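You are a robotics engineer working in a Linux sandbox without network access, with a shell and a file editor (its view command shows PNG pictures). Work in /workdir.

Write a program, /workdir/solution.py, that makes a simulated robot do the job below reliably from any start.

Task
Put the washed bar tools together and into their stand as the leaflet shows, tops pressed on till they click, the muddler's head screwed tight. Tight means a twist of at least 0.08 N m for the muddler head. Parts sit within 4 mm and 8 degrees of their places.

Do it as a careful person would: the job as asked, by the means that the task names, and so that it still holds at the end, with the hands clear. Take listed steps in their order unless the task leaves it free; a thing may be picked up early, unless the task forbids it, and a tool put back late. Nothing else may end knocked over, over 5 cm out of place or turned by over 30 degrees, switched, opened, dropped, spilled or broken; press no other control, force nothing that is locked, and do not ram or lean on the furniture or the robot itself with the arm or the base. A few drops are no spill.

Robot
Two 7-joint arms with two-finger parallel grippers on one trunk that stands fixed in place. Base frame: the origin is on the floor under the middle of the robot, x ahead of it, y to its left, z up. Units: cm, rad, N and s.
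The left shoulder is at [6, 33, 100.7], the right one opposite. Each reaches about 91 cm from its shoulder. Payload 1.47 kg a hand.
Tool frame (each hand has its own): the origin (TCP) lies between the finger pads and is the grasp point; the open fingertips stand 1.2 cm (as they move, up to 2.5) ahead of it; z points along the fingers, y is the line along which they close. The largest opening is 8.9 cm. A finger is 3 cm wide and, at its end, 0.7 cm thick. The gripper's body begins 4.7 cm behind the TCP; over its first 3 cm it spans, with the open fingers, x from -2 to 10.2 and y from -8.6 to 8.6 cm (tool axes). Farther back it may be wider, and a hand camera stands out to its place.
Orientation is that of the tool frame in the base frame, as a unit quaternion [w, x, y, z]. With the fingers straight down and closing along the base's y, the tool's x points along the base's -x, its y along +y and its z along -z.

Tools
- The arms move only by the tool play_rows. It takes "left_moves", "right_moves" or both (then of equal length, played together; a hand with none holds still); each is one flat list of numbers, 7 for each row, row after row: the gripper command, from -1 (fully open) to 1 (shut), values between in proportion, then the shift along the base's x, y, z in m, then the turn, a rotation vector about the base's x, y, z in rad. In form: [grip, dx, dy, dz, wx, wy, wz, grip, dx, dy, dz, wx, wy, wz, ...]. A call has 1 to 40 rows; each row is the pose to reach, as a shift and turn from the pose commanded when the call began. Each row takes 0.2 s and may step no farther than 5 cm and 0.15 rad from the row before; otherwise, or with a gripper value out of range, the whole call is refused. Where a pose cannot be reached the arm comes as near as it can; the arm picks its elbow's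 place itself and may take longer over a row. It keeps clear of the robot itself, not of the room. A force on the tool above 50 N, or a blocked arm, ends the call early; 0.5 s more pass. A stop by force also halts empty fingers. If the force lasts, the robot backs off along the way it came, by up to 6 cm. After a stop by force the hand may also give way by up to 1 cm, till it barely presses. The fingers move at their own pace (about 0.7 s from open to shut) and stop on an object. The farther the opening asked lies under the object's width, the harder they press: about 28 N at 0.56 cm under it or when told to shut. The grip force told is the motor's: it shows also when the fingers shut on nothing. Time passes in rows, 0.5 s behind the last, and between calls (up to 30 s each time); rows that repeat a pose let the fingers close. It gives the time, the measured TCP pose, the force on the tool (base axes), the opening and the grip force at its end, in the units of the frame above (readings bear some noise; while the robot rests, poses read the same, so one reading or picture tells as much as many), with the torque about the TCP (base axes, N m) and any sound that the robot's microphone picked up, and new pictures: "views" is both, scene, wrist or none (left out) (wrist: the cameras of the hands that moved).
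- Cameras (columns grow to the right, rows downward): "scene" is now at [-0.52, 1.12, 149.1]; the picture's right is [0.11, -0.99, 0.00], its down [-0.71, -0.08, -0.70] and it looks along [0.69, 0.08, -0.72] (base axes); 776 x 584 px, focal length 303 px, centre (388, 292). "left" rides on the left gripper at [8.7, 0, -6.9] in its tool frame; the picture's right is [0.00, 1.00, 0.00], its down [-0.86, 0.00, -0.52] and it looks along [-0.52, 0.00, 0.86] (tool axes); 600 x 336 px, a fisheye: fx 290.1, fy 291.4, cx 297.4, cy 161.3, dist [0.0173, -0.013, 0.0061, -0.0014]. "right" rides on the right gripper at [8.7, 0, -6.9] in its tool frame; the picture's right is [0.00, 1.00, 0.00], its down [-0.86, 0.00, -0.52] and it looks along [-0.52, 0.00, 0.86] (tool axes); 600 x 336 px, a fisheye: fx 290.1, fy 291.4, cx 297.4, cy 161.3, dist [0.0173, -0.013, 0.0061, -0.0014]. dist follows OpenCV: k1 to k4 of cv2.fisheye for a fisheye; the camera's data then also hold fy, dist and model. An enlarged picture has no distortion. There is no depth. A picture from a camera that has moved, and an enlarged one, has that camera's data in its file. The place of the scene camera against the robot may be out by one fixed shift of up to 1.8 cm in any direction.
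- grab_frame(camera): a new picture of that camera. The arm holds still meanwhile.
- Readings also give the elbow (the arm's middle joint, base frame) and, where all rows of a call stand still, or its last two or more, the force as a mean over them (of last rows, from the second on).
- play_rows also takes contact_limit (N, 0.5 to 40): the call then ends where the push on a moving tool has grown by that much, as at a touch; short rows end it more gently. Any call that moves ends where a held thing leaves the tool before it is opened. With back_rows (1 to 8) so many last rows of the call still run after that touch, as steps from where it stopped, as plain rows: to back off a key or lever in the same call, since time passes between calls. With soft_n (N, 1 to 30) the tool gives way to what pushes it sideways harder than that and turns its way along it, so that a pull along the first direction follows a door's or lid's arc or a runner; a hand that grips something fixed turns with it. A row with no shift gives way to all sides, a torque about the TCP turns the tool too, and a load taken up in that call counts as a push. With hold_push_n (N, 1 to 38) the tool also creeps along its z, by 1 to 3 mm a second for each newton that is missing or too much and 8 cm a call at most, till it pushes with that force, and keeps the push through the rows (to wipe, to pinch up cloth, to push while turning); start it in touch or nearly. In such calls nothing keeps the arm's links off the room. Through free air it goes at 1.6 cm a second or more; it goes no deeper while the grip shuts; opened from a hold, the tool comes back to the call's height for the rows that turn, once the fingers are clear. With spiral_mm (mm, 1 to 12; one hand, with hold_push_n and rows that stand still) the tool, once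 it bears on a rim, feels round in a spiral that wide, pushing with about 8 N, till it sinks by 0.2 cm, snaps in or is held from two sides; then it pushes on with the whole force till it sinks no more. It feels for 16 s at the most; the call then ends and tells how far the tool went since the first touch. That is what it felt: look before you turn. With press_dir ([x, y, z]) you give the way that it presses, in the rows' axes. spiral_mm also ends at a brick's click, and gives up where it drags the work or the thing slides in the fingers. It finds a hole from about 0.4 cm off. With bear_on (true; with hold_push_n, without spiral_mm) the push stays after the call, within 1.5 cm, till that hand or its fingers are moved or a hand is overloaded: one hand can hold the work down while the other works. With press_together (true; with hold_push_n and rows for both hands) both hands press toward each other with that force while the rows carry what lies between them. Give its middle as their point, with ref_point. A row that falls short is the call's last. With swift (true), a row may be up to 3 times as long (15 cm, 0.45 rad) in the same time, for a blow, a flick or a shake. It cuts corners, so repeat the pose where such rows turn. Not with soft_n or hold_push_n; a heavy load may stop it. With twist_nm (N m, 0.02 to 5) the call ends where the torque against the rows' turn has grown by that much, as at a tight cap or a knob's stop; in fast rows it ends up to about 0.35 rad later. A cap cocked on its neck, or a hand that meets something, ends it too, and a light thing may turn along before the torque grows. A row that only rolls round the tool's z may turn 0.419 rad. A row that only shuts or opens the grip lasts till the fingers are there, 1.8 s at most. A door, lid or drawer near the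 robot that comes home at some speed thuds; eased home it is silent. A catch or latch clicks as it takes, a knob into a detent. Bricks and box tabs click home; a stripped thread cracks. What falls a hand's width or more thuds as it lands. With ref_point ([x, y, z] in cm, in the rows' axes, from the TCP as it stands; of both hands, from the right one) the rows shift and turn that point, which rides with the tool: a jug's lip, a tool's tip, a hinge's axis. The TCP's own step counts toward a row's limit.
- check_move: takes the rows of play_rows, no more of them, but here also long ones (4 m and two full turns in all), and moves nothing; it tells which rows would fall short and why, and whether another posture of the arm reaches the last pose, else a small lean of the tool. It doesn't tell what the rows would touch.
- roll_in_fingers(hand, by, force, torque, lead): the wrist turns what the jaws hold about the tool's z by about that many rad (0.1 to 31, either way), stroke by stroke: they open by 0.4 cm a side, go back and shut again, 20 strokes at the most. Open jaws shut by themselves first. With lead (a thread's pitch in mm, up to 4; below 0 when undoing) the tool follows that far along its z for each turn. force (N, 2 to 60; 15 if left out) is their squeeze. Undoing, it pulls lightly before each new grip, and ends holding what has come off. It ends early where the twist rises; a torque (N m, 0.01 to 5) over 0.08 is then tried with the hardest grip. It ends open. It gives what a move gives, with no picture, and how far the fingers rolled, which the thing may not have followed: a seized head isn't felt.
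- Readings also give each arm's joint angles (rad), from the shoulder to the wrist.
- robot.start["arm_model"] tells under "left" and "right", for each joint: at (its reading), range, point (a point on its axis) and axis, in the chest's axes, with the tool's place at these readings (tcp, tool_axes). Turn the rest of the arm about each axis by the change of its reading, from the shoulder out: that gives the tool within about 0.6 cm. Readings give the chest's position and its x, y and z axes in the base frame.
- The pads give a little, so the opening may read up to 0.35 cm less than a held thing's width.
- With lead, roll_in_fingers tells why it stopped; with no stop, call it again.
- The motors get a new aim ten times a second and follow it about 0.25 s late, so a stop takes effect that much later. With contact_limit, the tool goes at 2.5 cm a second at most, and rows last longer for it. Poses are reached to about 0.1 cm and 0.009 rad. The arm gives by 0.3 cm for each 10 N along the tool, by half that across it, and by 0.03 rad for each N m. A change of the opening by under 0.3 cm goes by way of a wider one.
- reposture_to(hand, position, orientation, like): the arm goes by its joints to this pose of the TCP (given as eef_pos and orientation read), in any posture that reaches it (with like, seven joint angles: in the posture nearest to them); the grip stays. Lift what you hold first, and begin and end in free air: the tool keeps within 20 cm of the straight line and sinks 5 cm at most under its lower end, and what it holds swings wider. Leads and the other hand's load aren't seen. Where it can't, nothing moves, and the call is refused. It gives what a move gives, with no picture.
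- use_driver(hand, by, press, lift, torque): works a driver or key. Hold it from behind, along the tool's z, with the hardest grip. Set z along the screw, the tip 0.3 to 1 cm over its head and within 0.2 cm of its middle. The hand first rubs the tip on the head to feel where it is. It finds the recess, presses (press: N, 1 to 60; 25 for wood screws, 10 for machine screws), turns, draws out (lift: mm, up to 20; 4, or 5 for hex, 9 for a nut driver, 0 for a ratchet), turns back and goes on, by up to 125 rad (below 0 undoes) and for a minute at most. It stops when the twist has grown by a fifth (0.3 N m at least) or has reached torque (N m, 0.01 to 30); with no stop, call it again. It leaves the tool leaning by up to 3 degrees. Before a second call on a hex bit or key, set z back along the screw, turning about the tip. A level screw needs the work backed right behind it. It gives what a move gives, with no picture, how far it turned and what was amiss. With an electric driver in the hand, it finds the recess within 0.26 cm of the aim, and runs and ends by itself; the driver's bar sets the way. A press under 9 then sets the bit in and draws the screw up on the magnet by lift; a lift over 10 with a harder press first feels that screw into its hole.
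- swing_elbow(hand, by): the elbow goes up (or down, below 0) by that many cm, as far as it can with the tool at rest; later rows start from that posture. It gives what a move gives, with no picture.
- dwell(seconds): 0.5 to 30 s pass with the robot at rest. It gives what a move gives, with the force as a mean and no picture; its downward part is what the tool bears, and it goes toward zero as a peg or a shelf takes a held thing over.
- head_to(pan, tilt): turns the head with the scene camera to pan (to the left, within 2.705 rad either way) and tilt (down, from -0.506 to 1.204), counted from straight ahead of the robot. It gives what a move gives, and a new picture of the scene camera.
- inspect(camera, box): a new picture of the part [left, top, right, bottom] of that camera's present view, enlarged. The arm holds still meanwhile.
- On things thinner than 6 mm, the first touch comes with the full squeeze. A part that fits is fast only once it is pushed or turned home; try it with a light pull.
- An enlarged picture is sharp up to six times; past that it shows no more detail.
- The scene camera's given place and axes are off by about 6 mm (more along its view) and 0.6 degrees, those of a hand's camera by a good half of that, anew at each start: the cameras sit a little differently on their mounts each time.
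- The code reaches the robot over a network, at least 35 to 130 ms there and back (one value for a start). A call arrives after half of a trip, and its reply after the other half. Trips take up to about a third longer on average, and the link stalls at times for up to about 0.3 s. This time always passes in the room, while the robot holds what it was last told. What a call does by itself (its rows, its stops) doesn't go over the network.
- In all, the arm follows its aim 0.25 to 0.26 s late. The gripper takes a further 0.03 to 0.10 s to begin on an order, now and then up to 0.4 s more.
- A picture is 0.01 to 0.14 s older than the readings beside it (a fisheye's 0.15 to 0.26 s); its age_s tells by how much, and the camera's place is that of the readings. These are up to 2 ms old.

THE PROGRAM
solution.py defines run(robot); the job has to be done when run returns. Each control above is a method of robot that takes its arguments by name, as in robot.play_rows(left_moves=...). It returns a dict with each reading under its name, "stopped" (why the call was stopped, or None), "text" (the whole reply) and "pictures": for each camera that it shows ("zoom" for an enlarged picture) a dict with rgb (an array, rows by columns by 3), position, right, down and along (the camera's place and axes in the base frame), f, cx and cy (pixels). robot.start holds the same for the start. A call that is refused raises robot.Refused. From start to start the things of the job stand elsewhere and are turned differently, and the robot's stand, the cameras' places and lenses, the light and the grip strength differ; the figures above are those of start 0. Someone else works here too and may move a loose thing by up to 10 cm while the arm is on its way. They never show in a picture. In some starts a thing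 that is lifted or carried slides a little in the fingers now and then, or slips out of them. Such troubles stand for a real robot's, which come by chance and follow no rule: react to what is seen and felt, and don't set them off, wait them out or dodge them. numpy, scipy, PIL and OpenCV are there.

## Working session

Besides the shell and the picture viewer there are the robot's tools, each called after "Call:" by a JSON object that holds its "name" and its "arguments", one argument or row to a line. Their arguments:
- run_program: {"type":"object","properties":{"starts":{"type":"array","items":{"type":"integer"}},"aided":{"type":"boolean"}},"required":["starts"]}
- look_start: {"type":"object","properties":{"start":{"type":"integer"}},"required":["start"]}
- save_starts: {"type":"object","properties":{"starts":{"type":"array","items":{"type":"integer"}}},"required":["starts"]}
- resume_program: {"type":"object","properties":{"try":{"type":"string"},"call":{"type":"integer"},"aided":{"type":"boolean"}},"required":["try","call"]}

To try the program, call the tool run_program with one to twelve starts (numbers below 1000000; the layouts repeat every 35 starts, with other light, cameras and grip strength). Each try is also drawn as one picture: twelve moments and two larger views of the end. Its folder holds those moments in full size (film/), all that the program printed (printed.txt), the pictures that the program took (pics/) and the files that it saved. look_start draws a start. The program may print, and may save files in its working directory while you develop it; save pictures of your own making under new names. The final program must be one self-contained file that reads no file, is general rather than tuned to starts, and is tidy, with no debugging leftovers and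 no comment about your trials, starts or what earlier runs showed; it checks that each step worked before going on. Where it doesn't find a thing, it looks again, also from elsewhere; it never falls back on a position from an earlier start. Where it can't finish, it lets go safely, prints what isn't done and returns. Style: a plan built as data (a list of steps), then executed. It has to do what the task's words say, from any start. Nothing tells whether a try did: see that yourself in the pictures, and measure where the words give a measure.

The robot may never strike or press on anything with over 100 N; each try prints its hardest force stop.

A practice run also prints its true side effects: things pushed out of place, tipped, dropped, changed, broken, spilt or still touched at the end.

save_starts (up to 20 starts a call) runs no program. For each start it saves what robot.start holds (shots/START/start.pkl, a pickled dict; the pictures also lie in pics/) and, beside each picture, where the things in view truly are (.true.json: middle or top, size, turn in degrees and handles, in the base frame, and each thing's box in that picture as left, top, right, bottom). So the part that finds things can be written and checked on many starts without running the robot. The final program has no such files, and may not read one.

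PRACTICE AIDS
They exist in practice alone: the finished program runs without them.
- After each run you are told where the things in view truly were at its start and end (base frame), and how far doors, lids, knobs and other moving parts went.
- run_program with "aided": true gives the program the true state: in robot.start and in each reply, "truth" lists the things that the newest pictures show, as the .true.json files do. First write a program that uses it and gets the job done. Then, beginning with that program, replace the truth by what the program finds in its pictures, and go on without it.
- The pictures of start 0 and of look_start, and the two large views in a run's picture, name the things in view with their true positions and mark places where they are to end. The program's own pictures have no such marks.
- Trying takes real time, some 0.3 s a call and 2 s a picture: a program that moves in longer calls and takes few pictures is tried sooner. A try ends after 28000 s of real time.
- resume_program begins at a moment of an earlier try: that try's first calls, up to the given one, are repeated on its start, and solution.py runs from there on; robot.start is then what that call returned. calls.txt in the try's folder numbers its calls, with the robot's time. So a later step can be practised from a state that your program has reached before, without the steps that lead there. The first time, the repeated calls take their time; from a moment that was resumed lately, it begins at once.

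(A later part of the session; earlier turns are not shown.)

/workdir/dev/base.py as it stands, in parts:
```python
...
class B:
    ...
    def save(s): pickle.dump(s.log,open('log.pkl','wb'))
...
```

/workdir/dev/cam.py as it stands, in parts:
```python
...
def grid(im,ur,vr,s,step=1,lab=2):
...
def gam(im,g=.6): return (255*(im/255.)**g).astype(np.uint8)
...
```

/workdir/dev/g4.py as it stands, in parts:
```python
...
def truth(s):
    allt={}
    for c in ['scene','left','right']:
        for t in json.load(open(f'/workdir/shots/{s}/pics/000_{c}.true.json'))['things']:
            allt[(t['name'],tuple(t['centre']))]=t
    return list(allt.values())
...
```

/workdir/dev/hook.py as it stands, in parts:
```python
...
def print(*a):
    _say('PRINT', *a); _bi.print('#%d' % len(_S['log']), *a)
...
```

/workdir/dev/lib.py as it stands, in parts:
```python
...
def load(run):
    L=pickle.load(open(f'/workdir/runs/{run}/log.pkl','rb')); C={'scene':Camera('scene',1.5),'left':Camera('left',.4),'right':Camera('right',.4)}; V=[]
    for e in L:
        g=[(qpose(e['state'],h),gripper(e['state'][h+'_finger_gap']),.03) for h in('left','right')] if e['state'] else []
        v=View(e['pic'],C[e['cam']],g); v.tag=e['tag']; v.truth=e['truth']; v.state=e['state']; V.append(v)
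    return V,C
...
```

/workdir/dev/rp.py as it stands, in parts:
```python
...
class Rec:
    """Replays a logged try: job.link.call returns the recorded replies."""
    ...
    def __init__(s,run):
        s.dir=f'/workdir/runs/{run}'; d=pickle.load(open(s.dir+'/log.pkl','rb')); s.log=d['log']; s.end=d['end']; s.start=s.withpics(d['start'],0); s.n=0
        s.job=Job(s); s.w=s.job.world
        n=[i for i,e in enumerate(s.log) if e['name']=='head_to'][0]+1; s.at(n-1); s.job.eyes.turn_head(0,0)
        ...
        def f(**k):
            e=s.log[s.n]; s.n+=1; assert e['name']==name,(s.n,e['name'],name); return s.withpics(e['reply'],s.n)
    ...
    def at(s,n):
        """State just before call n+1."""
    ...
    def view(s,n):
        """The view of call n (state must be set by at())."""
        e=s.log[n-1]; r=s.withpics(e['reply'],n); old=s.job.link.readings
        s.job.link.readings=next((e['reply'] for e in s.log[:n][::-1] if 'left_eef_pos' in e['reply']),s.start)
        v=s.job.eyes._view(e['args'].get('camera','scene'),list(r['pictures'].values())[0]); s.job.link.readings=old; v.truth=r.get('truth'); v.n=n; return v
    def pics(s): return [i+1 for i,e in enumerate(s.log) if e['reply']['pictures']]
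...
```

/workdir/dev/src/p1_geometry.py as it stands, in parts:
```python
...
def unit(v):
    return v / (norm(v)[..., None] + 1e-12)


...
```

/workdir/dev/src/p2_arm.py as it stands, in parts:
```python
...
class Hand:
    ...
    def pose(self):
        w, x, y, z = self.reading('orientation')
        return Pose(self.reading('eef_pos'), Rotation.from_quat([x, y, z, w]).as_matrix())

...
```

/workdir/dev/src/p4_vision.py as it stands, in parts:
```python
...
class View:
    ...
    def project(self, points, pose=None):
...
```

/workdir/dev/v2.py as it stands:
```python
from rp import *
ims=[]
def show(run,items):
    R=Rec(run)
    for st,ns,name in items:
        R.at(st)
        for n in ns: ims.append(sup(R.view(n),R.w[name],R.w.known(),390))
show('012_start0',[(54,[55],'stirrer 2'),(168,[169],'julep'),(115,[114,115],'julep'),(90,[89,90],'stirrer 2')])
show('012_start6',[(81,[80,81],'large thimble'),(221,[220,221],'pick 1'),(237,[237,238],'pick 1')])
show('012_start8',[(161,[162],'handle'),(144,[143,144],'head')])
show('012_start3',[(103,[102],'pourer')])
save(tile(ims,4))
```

View /tmp/a.png

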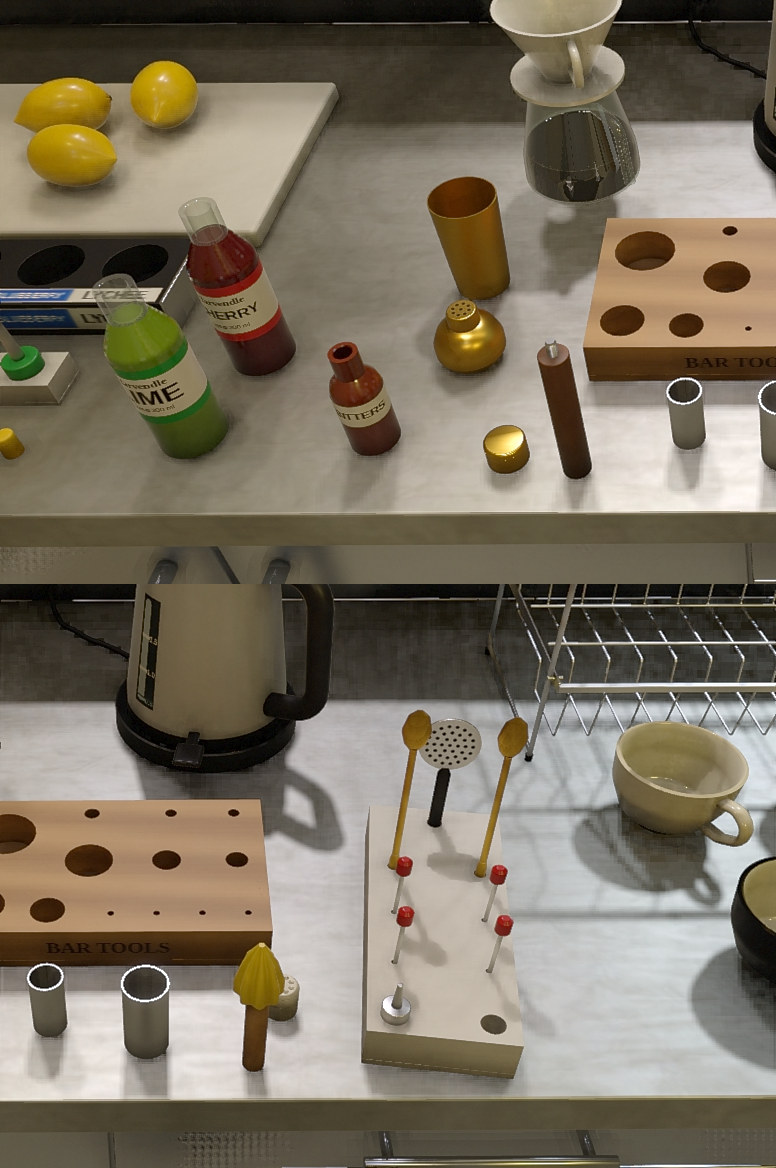

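```bash
cd /workdir/dev; python3 - <<'E'
import pickle,os
d=pickle.load(open('../runs/012_start0/log.pkl','rb'))
print([i+1 for i,e in enumerate(d['log']) if e['reply']['pictures']][:40])
print(sorted({int(f[:3]) for f in os.listdir('../runs/012_start0/pics')})[:40])
E
```

```text
[3, 4, 5, 8, 11, 14, 17, 20, 23, 26, 31, 34, 37, 40, 43, 46, 49, 55, 58, 59, 63, 66, 67, 75, 76, 89, 90, 93, 94, 98, 101, 102, 114, 115, 126, 127, 134, 135, 147, 148]
[0, 4, 5, 6, 10, 13, 17, 20, 24, 27, 31, 37, 40, 44, 47, 51, 54, 58, 65, 69, 70, 75, 78, 79, 89, 90, 105, 106, 110, 111, 116, 119, 120, 134, 135, 147, 148, 156, 157, 170]
```

```bash
cd /workdir/dev; python3 - <<'E'
s=open('rp.py').read()
s=s.replace("s.end=d['end']; ","s.end=d['end']; s.file=dict(zip([0]+s.pics(),sorted({int(f.split('_')[0]) for f in os.listdir(s.dir+'/pics')}))); ").replace("{n:03d}","{s.file[n]:03d}")
open('rp.py','w').write(s)
E
python3 v2.py
```

```text
(no output)
```

View /tmp/a.png

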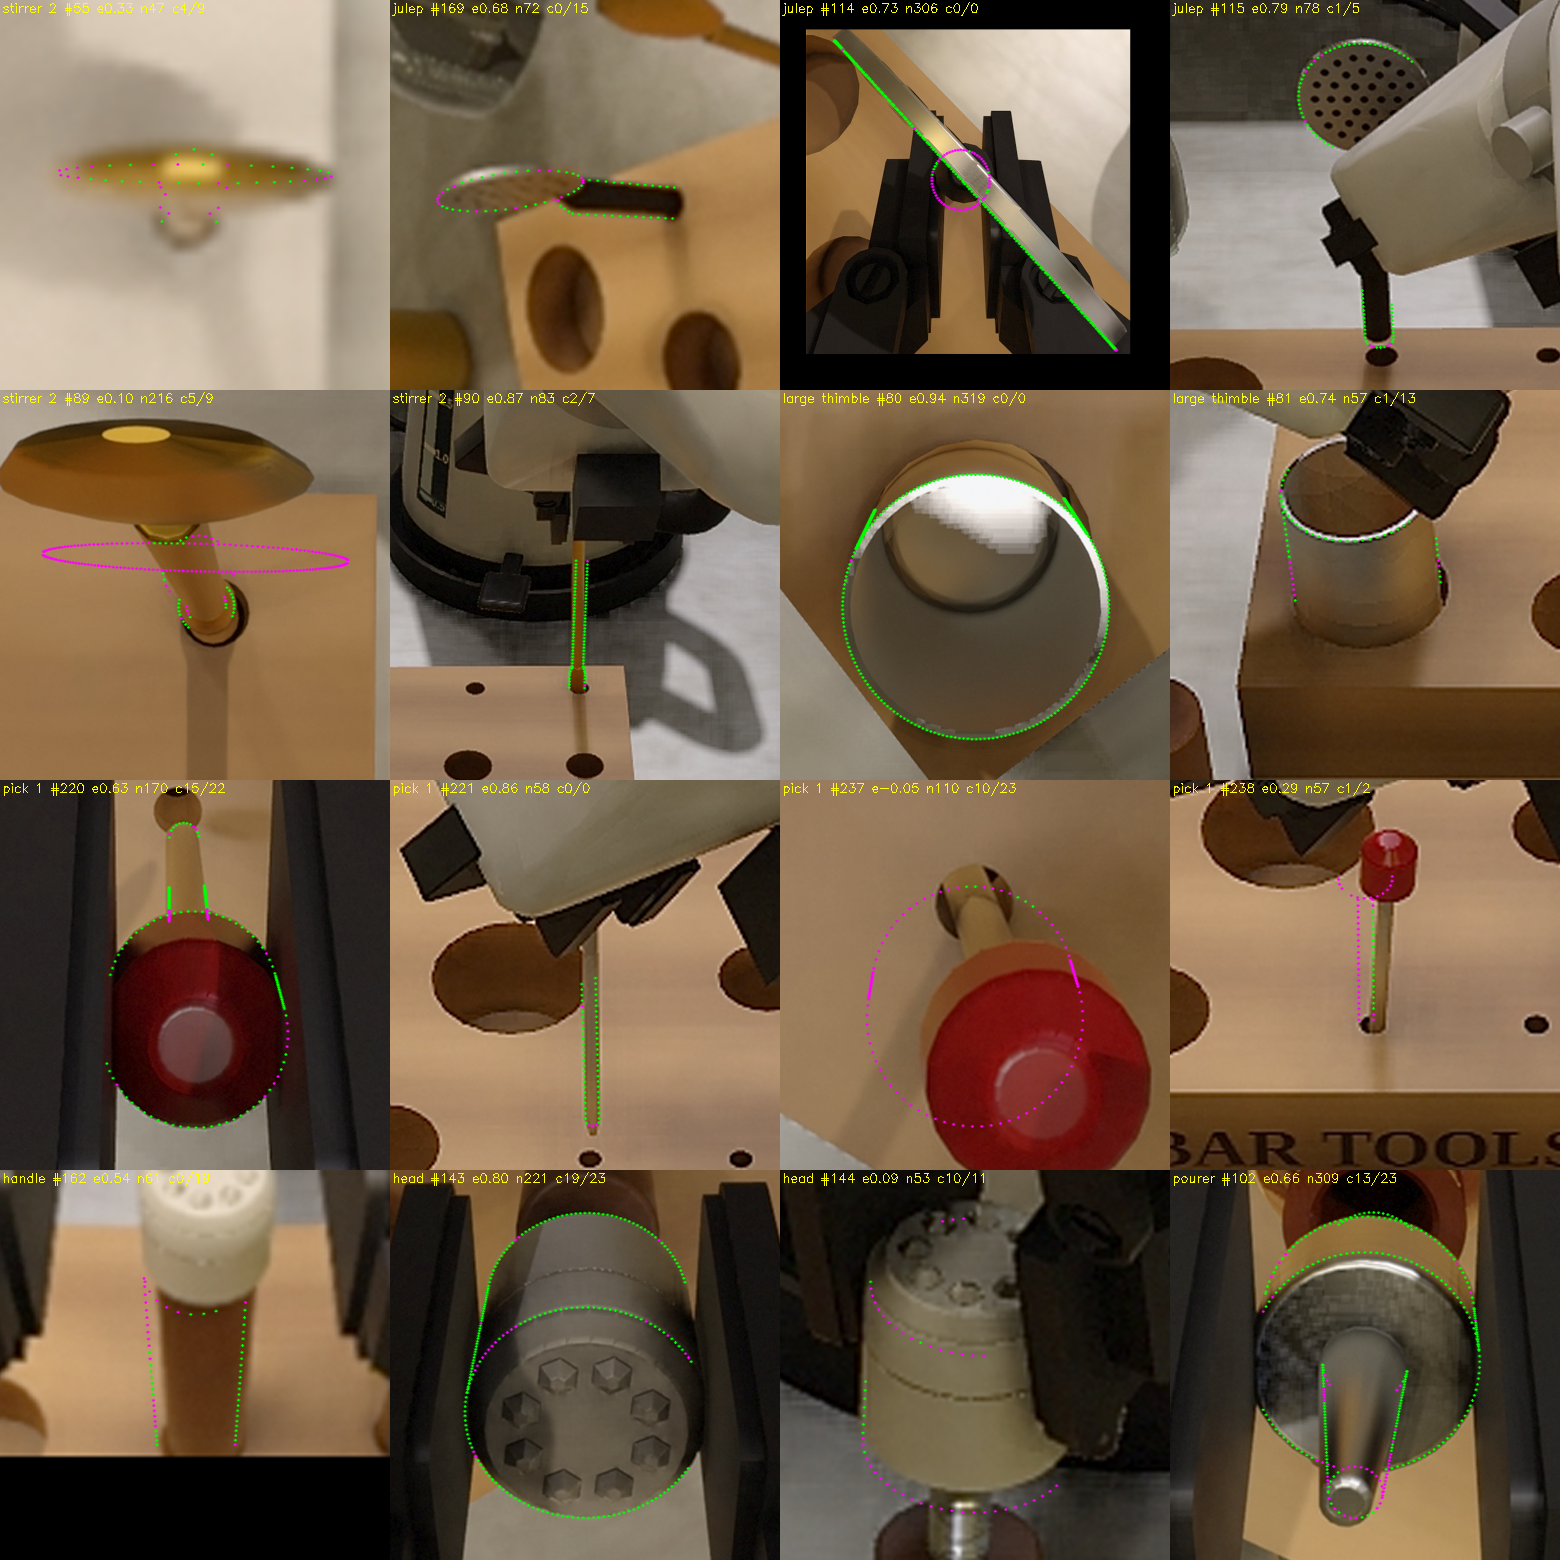

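```bash
cd /workdir/dev; cat > v3.py <<'E'
from rp import *
from g4 import truth
for t in {t['name']:t for t in truth(0)}.values(): print(t['name'],t['size'],t['foot_top_z'])
ims=[]
def side(v,pose,zr,half,sc=40):
    """rectified onto the vertical plane through the axis facing the camera"""
    u=unit(np.cross(v.pose.p-pose.p,pose.axis)); u=-u
    U,Z=np.meshgrid(np.arange(-half,half,1/sc),np.arange(zr[1],zr[0],-1/sc)); uv=v.project(pose.p+U[...,None]*u+Z[...,None]*pose.axis).astype(np.float32)
    return grid(gam(np.clip(cv2.remap(v.rgb,uv,None,cv2.INTER_CUBIC),0,255),.6),(-half,half),zr,sc,1,1)
def show(run,items):
    R=Rec(run)
    for st,n,name,zr,half in items:
        R.at(st); ims.append(side(R.view(n),R.w[name].pose,zr,half))
show('012_start0',[(67,67,'stirrer 2',(2,20),2),(76,76,'stirrer 2',(-1,17),2),(102,102,'julep',(-1,17),3),(115,115,'julep',(-1,17),3)])
show('012_start6',[(211,211,'pick 1',(-1,11),2),(221,221,'pick 1',(-1,11),2)])
show('012_start8',[(59,59,'reamer',(-1,14),2.5),(73,73,'reamer',(-1,14),2.5),(96,96,'handle',(-1,15),2),(144,144,'head',(-3,5),2.5)])
show('012_start3',[(93,93,'pourer',(-1,7),2),(103,103,'pourer',(-3,7),2),(117,117,'pourer',(-3,7),2)])
show('012_start7',[(95,95,'top',(-2,7),3),(107,107,'top',(-2,7),3),(158,158,'cap',(-3,4),3)])
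H=max(i.shape[0] for i in ims); pad=lambda i:np.pad(i,((0,H-i.shape[0]),(0,4),(0,0)))
a=np.hstack([pad(i) for i in ims[:9]]); H=max(i.shape[0] for i in ims[9:]); b=np.hstack([pad(i) for i in ims[9:]]); W=max(a.shape[1],b.shape[1])
save(np.vstack([np.pad(x,((0,0),(0,W-x.shape[1]),(0,0))) for x in(a,b)]))
E
python3 v3.py
```

```text
brass shaker body [5.7, 5.6, 9.8] [80.0, 89.8]
bitters bottle [3.8, 3.8, 9.6] [80.0, 89.6]
wooden muddler handle [2.2, 2.2, 13.8] [80.0, 93.8]
large thimble measure [3.4, 3.4, 6.6] [80.0, 86.6]
small thimble measure [2.6, 2.6, 5.4] [80.0, 85.4]
brass stirrer [2.2, 0.8, 18.7] [80.6, 99.3]
cocktail pick [1.2, 1.2, 9.0] [80.6, 89.6]
julep strainer [5.0, 1.2, 14.0] [80.6, 94.6]
lemon reamer [3.4, 3.4, 12.6] [80.0, 92.6]
brass strainer top [5.7, 5.7, 5.1] [80.0, 85.1]
brass shaker cap [3.2, 3.2, 2.1] [80.0, 82.1]
muddler head [2.7, 2.7, 2.7] [80.0, 82.7]
```

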